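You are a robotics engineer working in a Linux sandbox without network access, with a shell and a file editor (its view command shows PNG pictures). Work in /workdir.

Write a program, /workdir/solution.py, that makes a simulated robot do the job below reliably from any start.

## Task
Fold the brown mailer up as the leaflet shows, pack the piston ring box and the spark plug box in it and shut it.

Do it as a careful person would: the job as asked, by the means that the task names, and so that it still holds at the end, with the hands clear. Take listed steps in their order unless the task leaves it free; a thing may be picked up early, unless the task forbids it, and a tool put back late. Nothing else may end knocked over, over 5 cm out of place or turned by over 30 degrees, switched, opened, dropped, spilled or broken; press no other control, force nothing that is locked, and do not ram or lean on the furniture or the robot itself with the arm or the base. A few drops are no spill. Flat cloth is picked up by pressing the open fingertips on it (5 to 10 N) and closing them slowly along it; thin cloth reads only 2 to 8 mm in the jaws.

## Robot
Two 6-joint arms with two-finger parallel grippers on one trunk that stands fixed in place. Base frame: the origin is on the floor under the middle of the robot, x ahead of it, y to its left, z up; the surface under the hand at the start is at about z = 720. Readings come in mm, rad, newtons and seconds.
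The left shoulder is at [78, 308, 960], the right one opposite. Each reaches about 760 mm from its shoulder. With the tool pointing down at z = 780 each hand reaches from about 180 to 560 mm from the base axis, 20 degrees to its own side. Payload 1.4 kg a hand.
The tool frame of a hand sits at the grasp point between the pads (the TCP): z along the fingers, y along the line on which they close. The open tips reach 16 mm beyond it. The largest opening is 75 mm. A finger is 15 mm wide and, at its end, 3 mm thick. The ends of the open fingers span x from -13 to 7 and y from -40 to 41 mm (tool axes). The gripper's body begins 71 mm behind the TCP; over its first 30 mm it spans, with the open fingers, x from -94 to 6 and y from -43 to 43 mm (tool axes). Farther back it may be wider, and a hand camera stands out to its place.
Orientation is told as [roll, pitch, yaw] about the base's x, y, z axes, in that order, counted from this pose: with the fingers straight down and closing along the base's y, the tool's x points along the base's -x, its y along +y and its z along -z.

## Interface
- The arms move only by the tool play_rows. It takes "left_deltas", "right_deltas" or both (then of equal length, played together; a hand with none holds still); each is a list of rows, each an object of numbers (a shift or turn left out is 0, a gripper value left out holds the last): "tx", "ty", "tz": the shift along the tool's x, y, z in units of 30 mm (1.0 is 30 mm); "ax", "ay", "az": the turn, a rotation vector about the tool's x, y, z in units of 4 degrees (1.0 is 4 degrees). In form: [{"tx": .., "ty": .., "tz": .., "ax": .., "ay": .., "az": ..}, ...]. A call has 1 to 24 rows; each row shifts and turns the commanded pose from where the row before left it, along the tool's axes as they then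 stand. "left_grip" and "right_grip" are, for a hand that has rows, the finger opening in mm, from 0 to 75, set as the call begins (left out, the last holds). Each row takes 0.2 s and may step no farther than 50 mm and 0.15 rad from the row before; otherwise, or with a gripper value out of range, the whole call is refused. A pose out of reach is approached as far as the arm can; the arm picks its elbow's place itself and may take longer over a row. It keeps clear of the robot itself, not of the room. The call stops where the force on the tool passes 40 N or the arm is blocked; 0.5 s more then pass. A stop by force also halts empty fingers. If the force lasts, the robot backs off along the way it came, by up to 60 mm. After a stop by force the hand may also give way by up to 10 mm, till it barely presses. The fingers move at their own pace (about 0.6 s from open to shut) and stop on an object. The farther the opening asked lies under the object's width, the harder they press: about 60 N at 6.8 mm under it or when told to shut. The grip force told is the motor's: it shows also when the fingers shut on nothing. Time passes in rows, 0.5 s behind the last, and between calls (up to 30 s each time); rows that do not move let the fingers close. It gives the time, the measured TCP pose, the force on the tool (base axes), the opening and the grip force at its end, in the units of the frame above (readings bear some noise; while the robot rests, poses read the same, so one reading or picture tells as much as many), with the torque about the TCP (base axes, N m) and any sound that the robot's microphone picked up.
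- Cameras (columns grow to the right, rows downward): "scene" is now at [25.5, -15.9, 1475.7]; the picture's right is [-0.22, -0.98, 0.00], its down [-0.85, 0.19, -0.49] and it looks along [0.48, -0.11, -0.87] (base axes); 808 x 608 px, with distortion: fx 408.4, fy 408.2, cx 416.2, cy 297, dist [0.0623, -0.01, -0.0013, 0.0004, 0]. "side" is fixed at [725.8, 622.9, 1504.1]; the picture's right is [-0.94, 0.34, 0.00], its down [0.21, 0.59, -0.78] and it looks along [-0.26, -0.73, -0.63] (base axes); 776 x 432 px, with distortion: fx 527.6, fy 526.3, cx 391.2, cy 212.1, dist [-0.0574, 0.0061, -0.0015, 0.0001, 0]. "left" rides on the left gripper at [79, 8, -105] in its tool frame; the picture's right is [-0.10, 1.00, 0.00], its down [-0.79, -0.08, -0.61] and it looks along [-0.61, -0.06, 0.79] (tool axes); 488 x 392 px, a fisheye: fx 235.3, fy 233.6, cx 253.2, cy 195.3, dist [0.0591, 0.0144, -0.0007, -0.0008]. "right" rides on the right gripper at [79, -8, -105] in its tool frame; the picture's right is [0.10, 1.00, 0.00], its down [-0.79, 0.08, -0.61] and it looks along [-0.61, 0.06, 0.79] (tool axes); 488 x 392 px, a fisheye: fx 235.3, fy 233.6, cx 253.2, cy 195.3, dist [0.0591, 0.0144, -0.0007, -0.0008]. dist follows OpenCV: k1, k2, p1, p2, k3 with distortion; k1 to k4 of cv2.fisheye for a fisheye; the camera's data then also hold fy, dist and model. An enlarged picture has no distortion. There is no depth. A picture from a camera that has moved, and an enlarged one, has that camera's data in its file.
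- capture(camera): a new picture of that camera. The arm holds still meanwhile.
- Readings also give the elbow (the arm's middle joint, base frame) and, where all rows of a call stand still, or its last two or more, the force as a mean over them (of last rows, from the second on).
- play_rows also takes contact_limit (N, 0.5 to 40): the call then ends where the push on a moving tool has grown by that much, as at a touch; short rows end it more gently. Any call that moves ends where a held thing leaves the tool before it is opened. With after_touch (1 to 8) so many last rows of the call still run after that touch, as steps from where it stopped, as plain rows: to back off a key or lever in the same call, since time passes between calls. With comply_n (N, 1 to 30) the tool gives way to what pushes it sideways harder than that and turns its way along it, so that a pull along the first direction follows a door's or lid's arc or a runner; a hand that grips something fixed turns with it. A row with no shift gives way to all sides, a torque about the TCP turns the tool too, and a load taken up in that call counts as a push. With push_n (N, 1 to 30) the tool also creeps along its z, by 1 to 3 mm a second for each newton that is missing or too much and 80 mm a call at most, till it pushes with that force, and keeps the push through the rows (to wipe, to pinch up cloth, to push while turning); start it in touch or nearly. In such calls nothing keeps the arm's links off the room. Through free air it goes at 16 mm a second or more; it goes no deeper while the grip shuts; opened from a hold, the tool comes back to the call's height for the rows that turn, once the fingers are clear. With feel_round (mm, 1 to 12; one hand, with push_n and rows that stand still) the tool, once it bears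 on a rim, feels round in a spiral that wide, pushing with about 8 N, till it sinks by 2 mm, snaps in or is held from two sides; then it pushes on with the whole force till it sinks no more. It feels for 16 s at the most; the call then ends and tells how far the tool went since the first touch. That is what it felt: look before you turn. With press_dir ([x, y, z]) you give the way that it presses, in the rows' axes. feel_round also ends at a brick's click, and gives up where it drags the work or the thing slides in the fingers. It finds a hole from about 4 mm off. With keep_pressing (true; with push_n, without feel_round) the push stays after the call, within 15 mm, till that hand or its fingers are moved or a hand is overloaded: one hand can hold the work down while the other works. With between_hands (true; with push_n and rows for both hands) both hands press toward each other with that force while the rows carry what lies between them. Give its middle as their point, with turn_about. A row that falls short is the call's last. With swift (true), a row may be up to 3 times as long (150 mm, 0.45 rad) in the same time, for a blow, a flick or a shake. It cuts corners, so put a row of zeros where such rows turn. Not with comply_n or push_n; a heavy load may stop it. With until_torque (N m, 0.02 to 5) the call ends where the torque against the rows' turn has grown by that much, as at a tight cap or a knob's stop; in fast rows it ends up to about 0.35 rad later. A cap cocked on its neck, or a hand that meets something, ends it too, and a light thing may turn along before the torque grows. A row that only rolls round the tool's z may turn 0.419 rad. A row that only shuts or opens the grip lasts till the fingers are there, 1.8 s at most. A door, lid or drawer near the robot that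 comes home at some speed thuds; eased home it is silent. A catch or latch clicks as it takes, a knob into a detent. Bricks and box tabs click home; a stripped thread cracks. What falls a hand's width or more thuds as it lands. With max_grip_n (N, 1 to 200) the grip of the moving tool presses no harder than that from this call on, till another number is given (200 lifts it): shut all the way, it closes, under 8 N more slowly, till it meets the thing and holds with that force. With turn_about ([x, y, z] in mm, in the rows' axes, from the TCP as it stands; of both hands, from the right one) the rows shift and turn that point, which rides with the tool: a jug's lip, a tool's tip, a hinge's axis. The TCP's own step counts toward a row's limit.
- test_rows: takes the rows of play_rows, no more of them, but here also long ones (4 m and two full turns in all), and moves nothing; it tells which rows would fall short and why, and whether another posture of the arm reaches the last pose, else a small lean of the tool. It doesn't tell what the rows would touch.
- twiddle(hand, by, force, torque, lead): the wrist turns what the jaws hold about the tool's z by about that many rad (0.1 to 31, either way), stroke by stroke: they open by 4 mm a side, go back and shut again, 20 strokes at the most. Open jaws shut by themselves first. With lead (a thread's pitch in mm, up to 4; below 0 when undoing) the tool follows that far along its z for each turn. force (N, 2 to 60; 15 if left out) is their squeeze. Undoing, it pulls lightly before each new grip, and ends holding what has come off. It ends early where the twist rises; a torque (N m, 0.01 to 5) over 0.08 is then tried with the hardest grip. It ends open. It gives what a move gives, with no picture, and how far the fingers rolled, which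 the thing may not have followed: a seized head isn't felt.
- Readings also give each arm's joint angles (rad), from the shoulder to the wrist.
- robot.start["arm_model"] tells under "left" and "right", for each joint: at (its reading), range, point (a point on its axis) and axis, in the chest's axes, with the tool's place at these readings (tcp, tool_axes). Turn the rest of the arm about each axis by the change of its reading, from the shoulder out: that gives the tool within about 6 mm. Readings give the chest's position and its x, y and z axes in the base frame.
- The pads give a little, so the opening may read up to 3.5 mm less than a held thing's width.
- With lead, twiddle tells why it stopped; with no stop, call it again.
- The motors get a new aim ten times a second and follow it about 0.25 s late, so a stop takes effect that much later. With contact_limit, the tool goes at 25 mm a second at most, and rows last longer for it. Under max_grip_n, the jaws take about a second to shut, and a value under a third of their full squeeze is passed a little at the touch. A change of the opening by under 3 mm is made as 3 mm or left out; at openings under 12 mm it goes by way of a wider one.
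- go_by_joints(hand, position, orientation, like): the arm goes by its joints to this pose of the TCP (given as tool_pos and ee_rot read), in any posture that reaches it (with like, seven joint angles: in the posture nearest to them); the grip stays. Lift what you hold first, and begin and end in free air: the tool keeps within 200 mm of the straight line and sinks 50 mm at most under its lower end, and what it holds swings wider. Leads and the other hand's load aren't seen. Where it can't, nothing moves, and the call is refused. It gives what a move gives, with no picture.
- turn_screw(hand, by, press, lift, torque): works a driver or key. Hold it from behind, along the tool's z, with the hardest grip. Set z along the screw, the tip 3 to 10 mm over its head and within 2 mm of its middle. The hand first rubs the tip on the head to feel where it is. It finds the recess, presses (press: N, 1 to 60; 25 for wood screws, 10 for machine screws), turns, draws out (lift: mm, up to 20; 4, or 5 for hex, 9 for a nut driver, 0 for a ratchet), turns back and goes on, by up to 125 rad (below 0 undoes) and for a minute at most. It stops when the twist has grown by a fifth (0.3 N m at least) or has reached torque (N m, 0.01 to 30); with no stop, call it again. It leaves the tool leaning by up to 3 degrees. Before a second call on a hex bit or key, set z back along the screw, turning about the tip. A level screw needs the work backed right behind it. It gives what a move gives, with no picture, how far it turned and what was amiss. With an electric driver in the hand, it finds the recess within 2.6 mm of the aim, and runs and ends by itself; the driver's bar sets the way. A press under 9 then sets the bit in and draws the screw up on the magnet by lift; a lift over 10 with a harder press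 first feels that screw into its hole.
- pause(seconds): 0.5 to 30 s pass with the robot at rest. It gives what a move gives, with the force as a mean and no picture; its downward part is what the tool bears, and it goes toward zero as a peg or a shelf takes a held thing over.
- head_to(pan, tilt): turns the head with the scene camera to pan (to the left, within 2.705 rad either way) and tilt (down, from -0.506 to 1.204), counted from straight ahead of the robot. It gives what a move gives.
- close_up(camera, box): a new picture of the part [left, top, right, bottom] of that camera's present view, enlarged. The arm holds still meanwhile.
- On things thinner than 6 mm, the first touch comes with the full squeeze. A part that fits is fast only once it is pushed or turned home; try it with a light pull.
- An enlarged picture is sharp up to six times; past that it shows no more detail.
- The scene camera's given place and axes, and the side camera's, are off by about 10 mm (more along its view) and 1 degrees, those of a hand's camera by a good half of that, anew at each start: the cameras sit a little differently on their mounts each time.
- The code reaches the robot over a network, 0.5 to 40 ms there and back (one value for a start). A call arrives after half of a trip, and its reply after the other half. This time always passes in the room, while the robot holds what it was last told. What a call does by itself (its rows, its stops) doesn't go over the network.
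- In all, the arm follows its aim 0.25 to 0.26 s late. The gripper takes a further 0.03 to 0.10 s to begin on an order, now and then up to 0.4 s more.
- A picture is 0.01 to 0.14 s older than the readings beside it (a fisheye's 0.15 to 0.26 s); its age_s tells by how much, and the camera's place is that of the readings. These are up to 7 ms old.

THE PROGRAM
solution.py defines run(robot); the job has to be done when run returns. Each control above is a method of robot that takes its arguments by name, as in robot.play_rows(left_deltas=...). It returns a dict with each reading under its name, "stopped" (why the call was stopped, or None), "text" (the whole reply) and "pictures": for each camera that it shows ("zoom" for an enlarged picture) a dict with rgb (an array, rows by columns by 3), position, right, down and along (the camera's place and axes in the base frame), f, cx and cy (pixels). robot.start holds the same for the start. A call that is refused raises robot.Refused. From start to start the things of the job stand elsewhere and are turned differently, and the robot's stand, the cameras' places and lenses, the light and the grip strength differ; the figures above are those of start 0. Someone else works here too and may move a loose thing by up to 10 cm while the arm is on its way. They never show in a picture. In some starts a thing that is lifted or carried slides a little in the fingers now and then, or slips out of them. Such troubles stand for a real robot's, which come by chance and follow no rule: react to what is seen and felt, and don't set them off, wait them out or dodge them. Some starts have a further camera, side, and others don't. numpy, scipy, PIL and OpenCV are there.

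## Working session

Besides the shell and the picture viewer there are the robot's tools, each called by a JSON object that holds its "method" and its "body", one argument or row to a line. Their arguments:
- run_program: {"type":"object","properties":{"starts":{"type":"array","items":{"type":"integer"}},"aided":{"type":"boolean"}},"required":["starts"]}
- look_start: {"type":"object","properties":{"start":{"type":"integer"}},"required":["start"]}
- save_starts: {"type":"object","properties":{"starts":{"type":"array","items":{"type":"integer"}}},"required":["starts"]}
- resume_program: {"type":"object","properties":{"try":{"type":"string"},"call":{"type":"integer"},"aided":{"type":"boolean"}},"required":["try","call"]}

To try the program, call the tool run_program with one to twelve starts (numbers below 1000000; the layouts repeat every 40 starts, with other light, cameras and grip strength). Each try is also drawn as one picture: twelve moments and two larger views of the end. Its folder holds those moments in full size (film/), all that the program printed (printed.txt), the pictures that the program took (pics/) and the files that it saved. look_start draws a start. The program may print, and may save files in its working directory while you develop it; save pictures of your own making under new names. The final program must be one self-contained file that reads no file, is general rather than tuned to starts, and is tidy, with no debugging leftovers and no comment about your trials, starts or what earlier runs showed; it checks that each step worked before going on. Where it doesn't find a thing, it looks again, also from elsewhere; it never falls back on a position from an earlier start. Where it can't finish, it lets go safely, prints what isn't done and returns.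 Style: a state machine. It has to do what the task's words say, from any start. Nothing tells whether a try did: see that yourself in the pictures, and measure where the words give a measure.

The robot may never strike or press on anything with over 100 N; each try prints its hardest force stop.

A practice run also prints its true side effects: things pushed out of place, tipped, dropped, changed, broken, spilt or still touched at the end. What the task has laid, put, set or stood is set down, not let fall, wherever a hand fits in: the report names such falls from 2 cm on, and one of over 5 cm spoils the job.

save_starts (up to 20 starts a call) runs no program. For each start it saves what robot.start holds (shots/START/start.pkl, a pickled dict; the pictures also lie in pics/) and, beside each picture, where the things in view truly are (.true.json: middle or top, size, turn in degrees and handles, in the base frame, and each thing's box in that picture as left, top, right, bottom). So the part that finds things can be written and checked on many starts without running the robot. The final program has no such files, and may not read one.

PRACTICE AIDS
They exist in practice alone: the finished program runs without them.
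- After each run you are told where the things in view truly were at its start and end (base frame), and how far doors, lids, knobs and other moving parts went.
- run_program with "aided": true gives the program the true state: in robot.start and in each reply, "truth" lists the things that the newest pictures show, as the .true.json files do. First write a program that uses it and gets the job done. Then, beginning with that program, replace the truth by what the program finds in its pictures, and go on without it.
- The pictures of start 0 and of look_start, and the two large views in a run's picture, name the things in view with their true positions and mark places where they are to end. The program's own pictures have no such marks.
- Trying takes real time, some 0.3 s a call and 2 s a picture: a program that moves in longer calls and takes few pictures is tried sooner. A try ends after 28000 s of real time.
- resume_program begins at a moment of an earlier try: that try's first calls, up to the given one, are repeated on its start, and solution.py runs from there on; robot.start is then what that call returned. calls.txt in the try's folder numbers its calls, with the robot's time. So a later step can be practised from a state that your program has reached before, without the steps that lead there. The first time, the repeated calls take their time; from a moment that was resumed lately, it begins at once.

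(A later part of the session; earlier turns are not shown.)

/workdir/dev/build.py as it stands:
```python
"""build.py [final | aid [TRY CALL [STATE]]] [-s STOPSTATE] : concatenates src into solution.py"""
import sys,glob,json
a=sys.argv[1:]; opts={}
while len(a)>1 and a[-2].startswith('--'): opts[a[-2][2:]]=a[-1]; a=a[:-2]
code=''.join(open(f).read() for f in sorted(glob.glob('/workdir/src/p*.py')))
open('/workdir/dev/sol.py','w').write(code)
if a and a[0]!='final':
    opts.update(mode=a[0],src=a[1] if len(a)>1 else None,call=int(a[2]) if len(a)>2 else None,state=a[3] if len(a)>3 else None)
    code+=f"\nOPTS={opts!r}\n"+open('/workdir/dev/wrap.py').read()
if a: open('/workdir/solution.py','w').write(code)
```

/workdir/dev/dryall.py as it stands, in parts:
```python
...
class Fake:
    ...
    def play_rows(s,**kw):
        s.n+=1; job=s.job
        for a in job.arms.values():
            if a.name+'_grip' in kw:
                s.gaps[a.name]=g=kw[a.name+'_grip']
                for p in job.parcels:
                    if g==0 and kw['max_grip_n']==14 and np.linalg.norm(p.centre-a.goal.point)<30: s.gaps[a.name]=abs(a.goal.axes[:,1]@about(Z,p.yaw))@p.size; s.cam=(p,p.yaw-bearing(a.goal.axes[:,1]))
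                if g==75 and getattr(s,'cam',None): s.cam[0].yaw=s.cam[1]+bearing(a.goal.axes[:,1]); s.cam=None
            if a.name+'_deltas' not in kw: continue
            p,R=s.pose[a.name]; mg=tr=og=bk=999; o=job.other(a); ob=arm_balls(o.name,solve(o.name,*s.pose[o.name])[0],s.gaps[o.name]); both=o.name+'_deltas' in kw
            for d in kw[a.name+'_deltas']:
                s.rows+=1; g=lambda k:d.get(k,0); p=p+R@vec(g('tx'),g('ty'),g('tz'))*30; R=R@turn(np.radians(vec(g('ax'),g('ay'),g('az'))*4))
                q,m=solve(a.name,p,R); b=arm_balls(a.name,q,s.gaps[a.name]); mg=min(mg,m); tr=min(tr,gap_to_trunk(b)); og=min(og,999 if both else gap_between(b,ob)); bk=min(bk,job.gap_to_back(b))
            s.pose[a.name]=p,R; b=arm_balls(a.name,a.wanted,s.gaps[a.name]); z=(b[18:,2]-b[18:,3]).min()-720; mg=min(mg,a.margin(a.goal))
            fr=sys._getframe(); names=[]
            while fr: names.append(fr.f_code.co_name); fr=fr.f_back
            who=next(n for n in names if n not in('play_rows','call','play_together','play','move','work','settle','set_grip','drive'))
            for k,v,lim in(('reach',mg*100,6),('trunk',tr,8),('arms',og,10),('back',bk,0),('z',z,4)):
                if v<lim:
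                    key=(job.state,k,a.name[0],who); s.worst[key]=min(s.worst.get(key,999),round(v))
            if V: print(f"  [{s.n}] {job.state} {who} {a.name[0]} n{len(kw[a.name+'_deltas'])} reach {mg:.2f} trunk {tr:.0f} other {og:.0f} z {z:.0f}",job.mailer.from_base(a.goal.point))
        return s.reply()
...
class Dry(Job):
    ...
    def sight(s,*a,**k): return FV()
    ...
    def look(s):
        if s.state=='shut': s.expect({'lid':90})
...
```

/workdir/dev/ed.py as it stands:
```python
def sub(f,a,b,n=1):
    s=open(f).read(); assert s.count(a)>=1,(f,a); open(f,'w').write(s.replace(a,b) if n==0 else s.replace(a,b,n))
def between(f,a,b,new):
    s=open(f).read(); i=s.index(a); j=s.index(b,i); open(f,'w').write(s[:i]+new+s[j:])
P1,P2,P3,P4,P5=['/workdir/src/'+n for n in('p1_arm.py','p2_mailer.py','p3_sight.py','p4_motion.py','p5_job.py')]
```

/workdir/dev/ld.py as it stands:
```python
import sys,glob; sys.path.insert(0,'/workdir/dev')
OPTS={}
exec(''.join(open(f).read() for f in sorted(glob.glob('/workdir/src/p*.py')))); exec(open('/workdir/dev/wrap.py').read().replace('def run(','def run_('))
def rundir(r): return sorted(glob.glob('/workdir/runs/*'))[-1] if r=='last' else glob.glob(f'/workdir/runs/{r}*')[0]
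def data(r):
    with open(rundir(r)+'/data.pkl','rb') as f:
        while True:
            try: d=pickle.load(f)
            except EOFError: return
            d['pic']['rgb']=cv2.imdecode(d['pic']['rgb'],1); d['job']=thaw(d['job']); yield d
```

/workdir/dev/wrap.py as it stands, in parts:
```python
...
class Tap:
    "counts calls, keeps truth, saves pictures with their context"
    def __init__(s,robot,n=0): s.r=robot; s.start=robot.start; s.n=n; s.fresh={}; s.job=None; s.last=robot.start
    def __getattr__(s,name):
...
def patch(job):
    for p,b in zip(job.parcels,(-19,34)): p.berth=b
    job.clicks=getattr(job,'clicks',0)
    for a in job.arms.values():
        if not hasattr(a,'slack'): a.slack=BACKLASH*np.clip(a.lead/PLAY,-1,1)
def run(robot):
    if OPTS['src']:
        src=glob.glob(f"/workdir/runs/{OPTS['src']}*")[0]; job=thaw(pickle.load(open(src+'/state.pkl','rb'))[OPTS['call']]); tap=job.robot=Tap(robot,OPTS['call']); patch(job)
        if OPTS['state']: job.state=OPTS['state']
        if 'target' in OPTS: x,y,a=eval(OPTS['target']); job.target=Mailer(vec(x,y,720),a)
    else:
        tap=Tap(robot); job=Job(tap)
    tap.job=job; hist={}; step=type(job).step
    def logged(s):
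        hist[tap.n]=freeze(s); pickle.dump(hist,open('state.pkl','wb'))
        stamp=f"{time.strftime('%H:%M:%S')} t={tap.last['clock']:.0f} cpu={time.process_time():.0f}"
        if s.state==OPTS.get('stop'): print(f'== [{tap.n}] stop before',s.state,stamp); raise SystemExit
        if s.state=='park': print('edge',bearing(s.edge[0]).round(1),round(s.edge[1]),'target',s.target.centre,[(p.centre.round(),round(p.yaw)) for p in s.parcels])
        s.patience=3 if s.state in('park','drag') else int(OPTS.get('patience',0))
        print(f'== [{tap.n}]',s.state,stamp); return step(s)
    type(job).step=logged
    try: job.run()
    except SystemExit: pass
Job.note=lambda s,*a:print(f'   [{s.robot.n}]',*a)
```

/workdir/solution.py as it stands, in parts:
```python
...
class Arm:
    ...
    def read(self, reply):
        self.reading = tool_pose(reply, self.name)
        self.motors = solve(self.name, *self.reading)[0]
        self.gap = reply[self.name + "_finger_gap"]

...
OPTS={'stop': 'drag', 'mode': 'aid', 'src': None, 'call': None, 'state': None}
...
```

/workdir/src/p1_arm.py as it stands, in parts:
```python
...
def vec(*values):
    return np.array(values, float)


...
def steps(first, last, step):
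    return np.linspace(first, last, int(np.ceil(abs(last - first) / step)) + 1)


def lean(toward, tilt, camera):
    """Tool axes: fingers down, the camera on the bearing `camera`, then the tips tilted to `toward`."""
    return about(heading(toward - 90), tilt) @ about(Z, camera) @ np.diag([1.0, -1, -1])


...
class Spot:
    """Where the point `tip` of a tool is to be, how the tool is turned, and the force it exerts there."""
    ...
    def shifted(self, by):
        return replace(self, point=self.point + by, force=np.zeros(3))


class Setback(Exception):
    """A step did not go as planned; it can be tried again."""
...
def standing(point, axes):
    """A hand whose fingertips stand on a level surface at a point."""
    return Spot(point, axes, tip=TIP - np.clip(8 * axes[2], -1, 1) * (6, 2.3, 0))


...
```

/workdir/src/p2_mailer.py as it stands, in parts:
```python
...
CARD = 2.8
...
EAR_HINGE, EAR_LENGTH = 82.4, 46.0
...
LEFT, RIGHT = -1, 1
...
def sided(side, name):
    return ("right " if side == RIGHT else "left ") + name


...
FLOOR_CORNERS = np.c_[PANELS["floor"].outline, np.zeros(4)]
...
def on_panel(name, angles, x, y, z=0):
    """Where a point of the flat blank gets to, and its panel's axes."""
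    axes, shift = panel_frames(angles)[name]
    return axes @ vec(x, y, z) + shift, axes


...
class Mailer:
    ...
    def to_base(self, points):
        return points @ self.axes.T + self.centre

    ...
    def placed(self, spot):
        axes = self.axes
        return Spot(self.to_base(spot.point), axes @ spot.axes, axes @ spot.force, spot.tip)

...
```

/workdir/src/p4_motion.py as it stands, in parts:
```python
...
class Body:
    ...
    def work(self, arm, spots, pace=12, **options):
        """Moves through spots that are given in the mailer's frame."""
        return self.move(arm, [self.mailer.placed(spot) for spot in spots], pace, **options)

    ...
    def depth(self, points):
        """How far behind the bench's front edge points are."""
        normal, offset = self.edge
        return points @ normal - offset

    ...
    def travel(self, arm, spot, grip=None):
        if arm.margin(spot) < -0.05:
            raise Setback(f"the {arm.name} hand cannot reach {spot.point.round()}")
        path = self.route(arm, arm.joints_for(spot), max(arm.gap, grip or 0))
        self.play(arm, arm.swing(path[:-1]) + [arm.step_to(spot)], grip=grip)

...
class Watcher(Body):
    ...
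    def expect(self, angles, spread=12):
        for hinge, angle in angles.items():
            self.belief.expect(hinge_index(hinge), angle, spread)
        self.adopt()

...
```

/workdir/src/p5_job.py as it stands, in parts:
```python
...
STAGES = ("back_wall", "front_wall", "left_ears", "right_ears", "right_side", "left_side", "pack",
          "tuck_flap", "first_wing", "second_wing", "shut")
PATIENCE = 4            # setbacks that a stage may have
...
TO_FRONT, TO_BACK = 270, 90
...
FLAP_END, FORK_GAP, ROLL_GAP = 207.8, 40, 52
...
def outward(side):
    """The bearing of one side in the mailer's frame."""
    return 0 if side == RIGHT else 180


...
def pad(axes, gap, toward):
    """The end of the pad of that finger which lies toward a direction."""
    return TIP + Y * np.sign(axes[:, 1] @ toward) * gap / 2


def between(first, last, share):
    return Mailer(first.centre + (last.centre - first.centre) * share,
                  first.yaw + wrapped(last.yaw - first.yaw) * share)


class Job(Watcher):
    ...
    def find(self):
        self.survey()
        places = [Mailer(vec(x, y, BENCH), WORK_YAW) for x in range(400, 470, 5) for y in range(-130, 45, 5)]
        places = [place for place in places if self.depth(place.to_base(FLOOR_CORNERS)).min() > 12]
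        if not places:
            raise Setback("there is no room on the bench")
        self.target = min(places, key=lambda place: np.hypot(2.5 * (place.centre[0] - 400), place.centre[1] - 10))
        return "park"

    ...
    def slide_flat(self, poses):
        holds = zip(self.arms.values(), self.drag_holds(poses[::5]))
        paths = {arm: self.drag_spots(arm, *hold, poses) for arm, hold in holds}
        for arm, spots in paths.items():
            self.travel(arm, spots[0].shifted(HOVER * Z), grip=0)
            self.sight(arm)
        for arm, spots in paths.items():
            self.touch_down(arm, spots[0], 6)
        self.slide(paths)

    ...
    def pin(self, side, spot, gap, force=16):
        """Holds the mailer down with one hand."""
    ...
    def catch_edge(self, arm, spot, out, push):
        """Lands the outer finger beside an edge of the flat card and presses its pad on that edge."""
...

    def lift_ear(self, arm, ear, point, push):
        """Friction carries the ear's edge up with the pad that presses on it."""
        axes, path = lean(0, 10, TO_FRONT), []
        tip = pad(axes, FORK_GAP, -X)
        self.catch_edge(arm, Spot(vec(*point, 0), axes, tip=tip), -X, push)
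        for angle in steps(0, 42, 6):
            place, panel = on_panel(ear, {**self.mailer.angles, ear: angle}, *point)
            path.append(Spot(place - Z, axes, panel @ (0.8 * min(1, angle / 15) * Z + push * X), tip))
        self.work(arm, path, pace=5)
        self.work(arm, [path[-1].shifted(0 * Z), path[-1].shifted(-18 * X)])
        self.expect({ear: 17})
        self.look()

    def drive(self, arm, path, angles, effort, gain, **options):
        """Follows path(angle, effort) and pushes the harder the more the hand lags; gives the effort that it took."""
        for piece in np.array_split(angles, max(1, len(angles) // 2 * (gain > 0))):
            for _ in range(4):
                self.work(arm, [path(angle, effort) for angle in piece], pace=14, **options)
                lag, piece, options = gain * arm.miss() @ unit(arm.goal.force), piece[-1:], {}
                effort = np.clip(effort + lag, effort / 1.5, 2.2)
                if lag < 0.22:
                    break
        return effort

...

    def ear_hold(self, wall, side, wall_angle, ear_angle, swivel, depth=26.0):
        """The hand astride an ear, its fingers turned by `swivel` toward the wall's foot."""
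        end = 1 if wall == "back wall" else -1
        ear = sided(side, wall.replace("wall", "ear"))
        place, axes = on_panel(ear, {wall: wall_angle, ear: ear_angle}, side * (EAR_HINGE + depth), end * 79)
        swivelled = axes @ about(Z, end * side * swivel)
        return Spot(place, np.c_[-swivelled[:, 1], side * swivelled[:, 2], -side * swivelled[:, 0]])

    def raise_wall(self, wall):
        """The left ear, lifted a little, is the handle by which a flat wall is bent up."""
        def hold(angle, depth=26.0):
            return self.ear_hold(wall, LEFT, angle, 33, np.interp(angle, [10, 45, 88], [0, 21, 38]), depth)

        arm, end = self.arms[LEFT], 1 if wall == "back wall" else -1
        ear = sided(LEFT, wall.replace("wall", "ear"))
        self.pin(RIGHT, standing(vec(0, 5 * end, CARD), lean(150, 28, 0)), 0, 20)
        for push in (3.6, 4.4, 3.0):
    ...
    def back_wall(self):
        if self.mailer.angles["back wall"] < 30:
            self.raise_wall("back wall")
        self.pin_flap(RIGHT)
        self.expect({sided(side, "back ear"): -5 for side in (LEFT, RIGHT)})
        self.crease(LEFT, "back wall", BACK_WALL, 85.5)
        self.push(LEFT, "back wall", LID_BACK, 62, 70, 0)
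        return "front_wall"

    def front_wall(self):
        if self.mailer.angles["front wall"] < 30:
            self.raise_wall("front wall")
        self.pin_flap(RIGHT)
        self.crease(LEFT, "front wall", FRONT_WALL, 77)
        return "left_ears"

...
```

```bash
cd /workdir; export OMP_NUM_THREADS=1; (python3 dev/dryall.py 5 29 9 10 > /tmp/a.txt 2>&1 &  python3 dev/dryall.py 3 7 2 12 > /tmp/b.txt 2>&1; wait); cat /tmp/a.txt /tmp/b.txt
```

```text
5 e120 [400.  10.] sl20>583,375 pl30>645,285 in l in l shut -1 | 282c 2218r 11s 
      right_side/roll_side r arms 7; left_side/roll_side l arms 9
29 e80 [400.  10.] sl20>583,375 pr51>420,232 pl30>645,285 in l in l shut -1 | 294c 2299r 15s 
      park/travel r back -9; back_wall/touch_down r back -18; front_wall/unpin r back -15; front_wall/touch_down r back -18; right_ears/unpin r back -15; right_side/raise_side r back -5; right_side/roll_side r arms 7; left_side/roll_side l arms 9
9 e188 [405. -15.] pl30>645,300 sl51>648,193 in l in l shut 1 | 282c 2212r 11s 
      left_side/roll_side l arms 7
10 e216 [410. -60.] sl30>645,239 pl51>648,148 in l in l shut 1 | 281c 2209r 11s 
      left_side/roll_side l arms 6
3 e255 [ 415. -100.] sl30>660,224 pPULL pr51>511,80 pl38>661,133 in l in l shut 1 | 298c 2338r 13s 
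      back_wall/travel l reach -2; back_wall/catch_edge l reach -2; back_wall/lift_ear l reach -6; back_wall/push l reach 2; left_side/roll_side l arms 8; second_wing/unpin r reach 4
7 e265 [ 420. -110.] pl38>661,209 sr30>404,-42 sl38>661,103 | 53c 462r 5s SETBACK back_wall: the left hand cannot reach [495.  23. 750.]
2 e306 [400.  10.] pl20>403,376 sPULL sl38>511,406 in l in l shut -1 | 288c 2249r 11s 
      right_side/roll_side r arms 7; left_side/roll_side l arms 9
12 e357 [420.  10.] pl20>403,376 sl51>513,407 in l in l shut -1 | 282c 2220r 11s 
      shut/travel l reach 1; shut/tuck_in l reach 4
```

```bash
cd /workdir; export OMP_NUM_THREADS=1; sed -i "s/(('reach',mg\*100,6)/(('reach',mg*100,int(O.get('lim',6)))/" dev/dryall.py; (for t in 410,-90,-90 400,-100,-90 400,-100,-82 ; do python3 dev/dryall.py 26 --target $t --lim 14; done > /tmp/a.txt 2>&1 &  for t in 390,-110,-90 390,-110,-82 385,-120,-75; do python3 dev/dryall.py 26 --target $t --lim 14; done > /tmp/b.txt 2>&1; wait); cat /tmp/a.txt /tmp/b.txt
```

```text
26 e254 [410. -90.] sl45>647,209 pr45>436,5 pl38>646,118 in l in l shut 1 | 294c 2318r 14s 
      back_wall/travel l reach 3; back_wall/catch_edge l reach 3; back_wall/lift_ear l reach -1; back_wall/push l reach 6; left_side/roll_side l arms 7; pack/travel l reach 8; second_wing/unpin r reach 9
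26 e254 [ 400. -100.] sl45>647,209 pr45>436,5 pl38>646,118 in l in l shut 1 | 295c 2340r 14s 
      back_wall/travel l reach 6; back_wall/catch_edge l reach 6; back_wall/lift_ear l reach 1; back_wall/push l reach 10; left_side/roll_side l arms 6; pack/travel l reach 9; second_wing/unpin r reach 3; second_wing/travel r reach 11
26 e254 [ 400. -100.] sl45>602,163 pr45>436,5 pl38>676,239 in l in l | 261c 2094r 14s SETBACK second_wing: the right hand cannot reach [ 470. -229.  841.]
      drag/travel l arms -8; front_wall/catch_edge l arms 10; front_wall/lift_ear l arms 4; left_side/roll_side l arms 10; pack/travel l reach 11; tuck_flap/travel r reach 12
26 e254 [ 390. -110.] sl45>632,194 pr45>436,5 pl30>630,103 in l in l shut 1 | 295c 2346r 15s 
      park/travel l reach 9; park/carry l reach 9; back_wall/travel l reach 6; back_wall/catch_edge l reach 8; back_wall/lift_ear l reach 3; left_side/roll_side l arms 6; pack/travel l reach 9; second_wing/unpin r reach -1; second_wing/travel r reach 6
26 e254 [ 390. -110.] sl45>602,163 pr45>436,5 pl38>676,239 in l in l | 261c 2099r 15s SETBACK second_wing: the right hand cannot reach [ 457. -219.  831.]
      drag/travel l arms -8; front_wall/catch_edge l arms 9; front_wall/lift_ear l arms 2; front_wall/travel l trunk 4; left_side/roll_side l arms 9; pack/travel l reach 8; pack/put_in l reach 12; tuck_flap/travel r reach 8; tuck_flap/hold_lid r reach 10; second_wing/unpin r reach 12
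26 e254 [ 385. -120.] sr45>571,125 pr45>436,5 pl30>645,209 | 94c 829r 9s SETBACK front_wall: the left hand cannot reach [297. -35. 716.]
      park/travel r reach 9; park/carry r reach 9; park/travel l reach 12; drag/travel l reach 9; drag/travel l arms -24; back_wall/travel r reach 2; back_wall/touch_down r reach 7; front_wall/unpin r reach 7; front_wall/travel r reach 8; front_wall/catch_edge l arms -2; front_wall/lift_ear l arms -11
```

```bash
cd /workdir; export OMP_NUM_THREADS=1; python3 - <<'E'
import sys; sys.path.insert(0,'dev')
from ed import *
between(P5,'    def lift_ear(','    def drive(','''    def lift_ear(self, side, ear, y, push):
        """Friction carries the ear's edge up with the pad that presses on it."""
        axes, point, out, path = lean(outward(-side), 10, TO_FRONT), (side * (EAR_HINGE + EAR_LENGTH), y), side * X, []
        tip = pad(axes, FORK_GAP, out)
        self.catch_edge(self.arms[side], Spot(vec(*point, 0), axes, tip=tip), out, push)
        for angle in steps(0, 42, 6):
            place, panel = on_panel(ear, {**self.mailer.angles, ear: angle}, *point)
            path.append(Spot(place - Z, axes, panel @ (0.8 * min(1, angle / 15) * Z - push * out), tip))
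        self.work(self.arms[side], path, pace=5)
        self.work(self.arms[side], [path[-1].shifted(0 * Z), path[-1].shifted(18 * out)])
        self.expect({ear: 17})
        self.look()

''')
between(P5,'    def raise_wall(','        self.sight(arm)\n        self.work(arm, under[1:2])','''    def raise_wall(self, wall, side):
        """An ear, lifted a little, is the handle by which a flat wall is bent up."""
        def hold(angle):
            return self.ear_hold(wall, side, angle, 33, np.interp(angle, [10, 45, 88], [0, 21, 38]))

        arm, end = self.arms[side], 1 if wall == "back wall" else -1
        ear = sided(side, wall.replace("wall", "ear"))
        self.pin(-side, standing(vec(0, 5 * end, CARD), lean(90 - 60 * side, 28, outward(-side))), 0, 20)
        for push in (3.6, 4.4, 3.0):
            if self.mailer.angles[ear] < 10:
                self.lift_ear(side, ear, end * 75, push)
        if self.mailer.angles[ear] < 10:
            raise Setback(f"the {ear} does not come up")
        gap, axes = 30, self.ear_hold(wall, side, 0, 30, 0).axes
        under = [Spot(vec(side * x, end * 79, z), axes, tip=pad(axes, gap, -Z)) for x, z in ((150, 22), (136, 4.5), (112, 4.5))]
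        self.travel(arm, self.mailer.placed(under[0]), grip=gap)
''')
sub(P5,'''    def ear_hold(self, wall, side, wall_angle, ear_angle, swivel, depth=26.0):''','''    def ear_hold(self, wall, side, wall_angle, ear_angle, swivel):''')
sub(P5,'side * (EAR_HINGE + depth), end * 79)','side * (EAR_HINGE + 26), end * 79)')
sub(P5,'self.raise_wall("back wall")','self.raise_wall("back wall", LEFT if self.mailer.centre[1] > -70 else RIGHT)')
sub(P5,'self.raise_wall("front wall")','self.raise_wall("front wall", LEFT)')
sub(P5,'''        places = [place for place in places if self.depth(place.to_base(FLOOR_CORNERS)).min() > 12]''','''        places = [place for place in places if self.depth(place.to_base(FLOOR_CORNERS)).min() > 5]''')
sub(P5,'''        self.target = min(places, key=lambda place: np.hypot(2.5 * (place.centre[0] - 400), place.centre[1] - 10))''',
'''        self.target = min(places, key=lambda place: np.hypot(3 * (place.centre[0] - 400), place.centre[1] - 10)
                          + 3 * max(0, self.depth(place.centre) - 168))''')
E
sed -n '/def ear_hold/,/def raise_wall/p' src/p5_job.py; (python3 dev/dryall.py 26 7 10 29 --lim 10 > /tmp/a.txt 2>&1 &  python3 dev/dryall.py 19 12 6 9 --lim 10 > /tmp/b.txt 2>&1; wait); cat /tmp/a.txt /tmp/b.txt
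```

```text
    def ear_hold(self, wall, side, wall_angle, ear_angle, swivel):
        """The hand astride an ear, its fingers turned by `swivel` toward the wall's foot."""
        end = 1 if wall == "back wall" else -1
        ear = sided(side, wall.replace("wall", "ear"))
        place, axes = on_panel(ear, {wall: wall_angle, ear: ear_angle}, side * (EAR_HINGE + 26), end * 79)
        swivelled = axes @ about(Z, end * side * swivel)
        return Spot(place, np.c_[-swivelled[:, 1], side * swivelled[:, 2], -side * swivelled[:, 0]])

    def raise_wall(self, wall, side):
26 e254 [410. -90.] sl45>647,209 pr45>436,5 pl38>646,118 in l in l shut 1 | 294c 2317r 14s 
      back_wall/push l reach 6; left_side/roll_side l arms 7; pack/travel l reach 8; second_wing/unpin r reach 9
7 e265 [ 415. -105.] pl38>661,209 sr30>404,-42 sl38>661,103 in l in l shut 1 | 292c 2297r 13s 
      back_wall/travel r reach 8; back_wall/raise_wall r back 0; back_wall/push l reach 1; left_side/roll_side l arms 9; pack/put_in l reach 10; pack/travel l reach 7; second_wing/unpin r reach 2
10 e216 [405. -55.] sl30>645,239 pl51>648,148 in l in l shut 1 | 281c 2210r 11s 
      left_side/roll_side l arms 5
29 e80 [400.  40.] sl20>613,406 pr51>420,232 pl30>645,300 in l in l shut -1 | 294c 2328r 16s 
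      park/travel l reach 6; park/carry l reach 6; park/travel r back -9; back_wall/touch_down r back -3; front_wall/unpin r back -3; front_wall/touch_down r back -3; right_ears/unpin r back -3; right_side/roll_side r arms 5; shut/travel l reach 9
19 e249 [410. -80.] sl51>648,224 pr51>436,21 pl30>645,134 in l in l shut 1 | 293c 2308r 14s 
      park/travel l reach 6; park/carry l reach 6; back_wall/push l reach 8; left_side/roll_side l arms 7; pack/travel l reach 8
12 e357 [415.  10.] pl20>403,376 sl51>513,407 in l in l shut -1 | 282c 2205r 11s 
      right_side/roll_side r arms 9; shut/travel l reach 4; shut/tuck_in l reach 7
6 e92 [400.  40.] sl20>598,406 pl30>645,300 in l in l shut -1 | 281c 2220r 11s 
      right_side/roll_side r arms 5; shut/travel l reach 9
9 e188 [400. -10.] pl30>645,300 sl51>648,193 in l in l shut 1 | 282c 2214r 12s 
      right_side/roll_side r arms 9; left_side/roll_side l arms 7
```

```bash
cd /workdir; export OMP_NUM_THREADS=1; python3 - <<'E'
import sys; sys.path.insert(0,'dev')
from ed import *
W='dev/wrap.py'
sub(W,"s.r=robot; s.start=robot.start;","s.r=robot; s.Refused=robot.Refused; s.start=robot.start;")
sub(W,"        s.patience=3 if s.state in('park','drag') else int(OPTS.get('patience',0))\n","")
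sub(W,"        if s.state=='park': print('edge'","        if s.state=='park' and tap.n<40: print('edge'")
sub(W,"def run(robot):\n","""def run(robot):
    import builtins
    def quiet(*a,file=None):
        t=' '.join(map(str,a))
        if file: return builtins.print(t,file=file)
        with open('trace.txt','a') as f: builtins.print(t,file=f)
        if OPTS.get('quiet') is None or t.startswith(('Setback','Not done','The ')): builtins.print(f'[{tap.n}] '*t.startswith('Setback')+t)
    globals().update(print=quiet,PATIENCE=int(OPTS.get('patience',0)))
""")
sub(W,"    job.clicks=getattr(job,'clicks',0)\n","    job.clicks=getattr(job,'clicks',0); job.stage=getattr(job,'stage',job.state if job.state in STAGES else STAGES[0])\n")
sub(W,"    except SystemExit: pass","    except SystemExit: pass\n    builtins.print('END',tap.n,job.state,time.strftime('%H:%M:%S'),f'cpu={time.process_time():.0f}')")
E
python3 dev/build.py aid --quiet 1 --patience 1; python3 -c "import ast;ast.parse(open('solution.py').read())"
```

```text
(no output)
```

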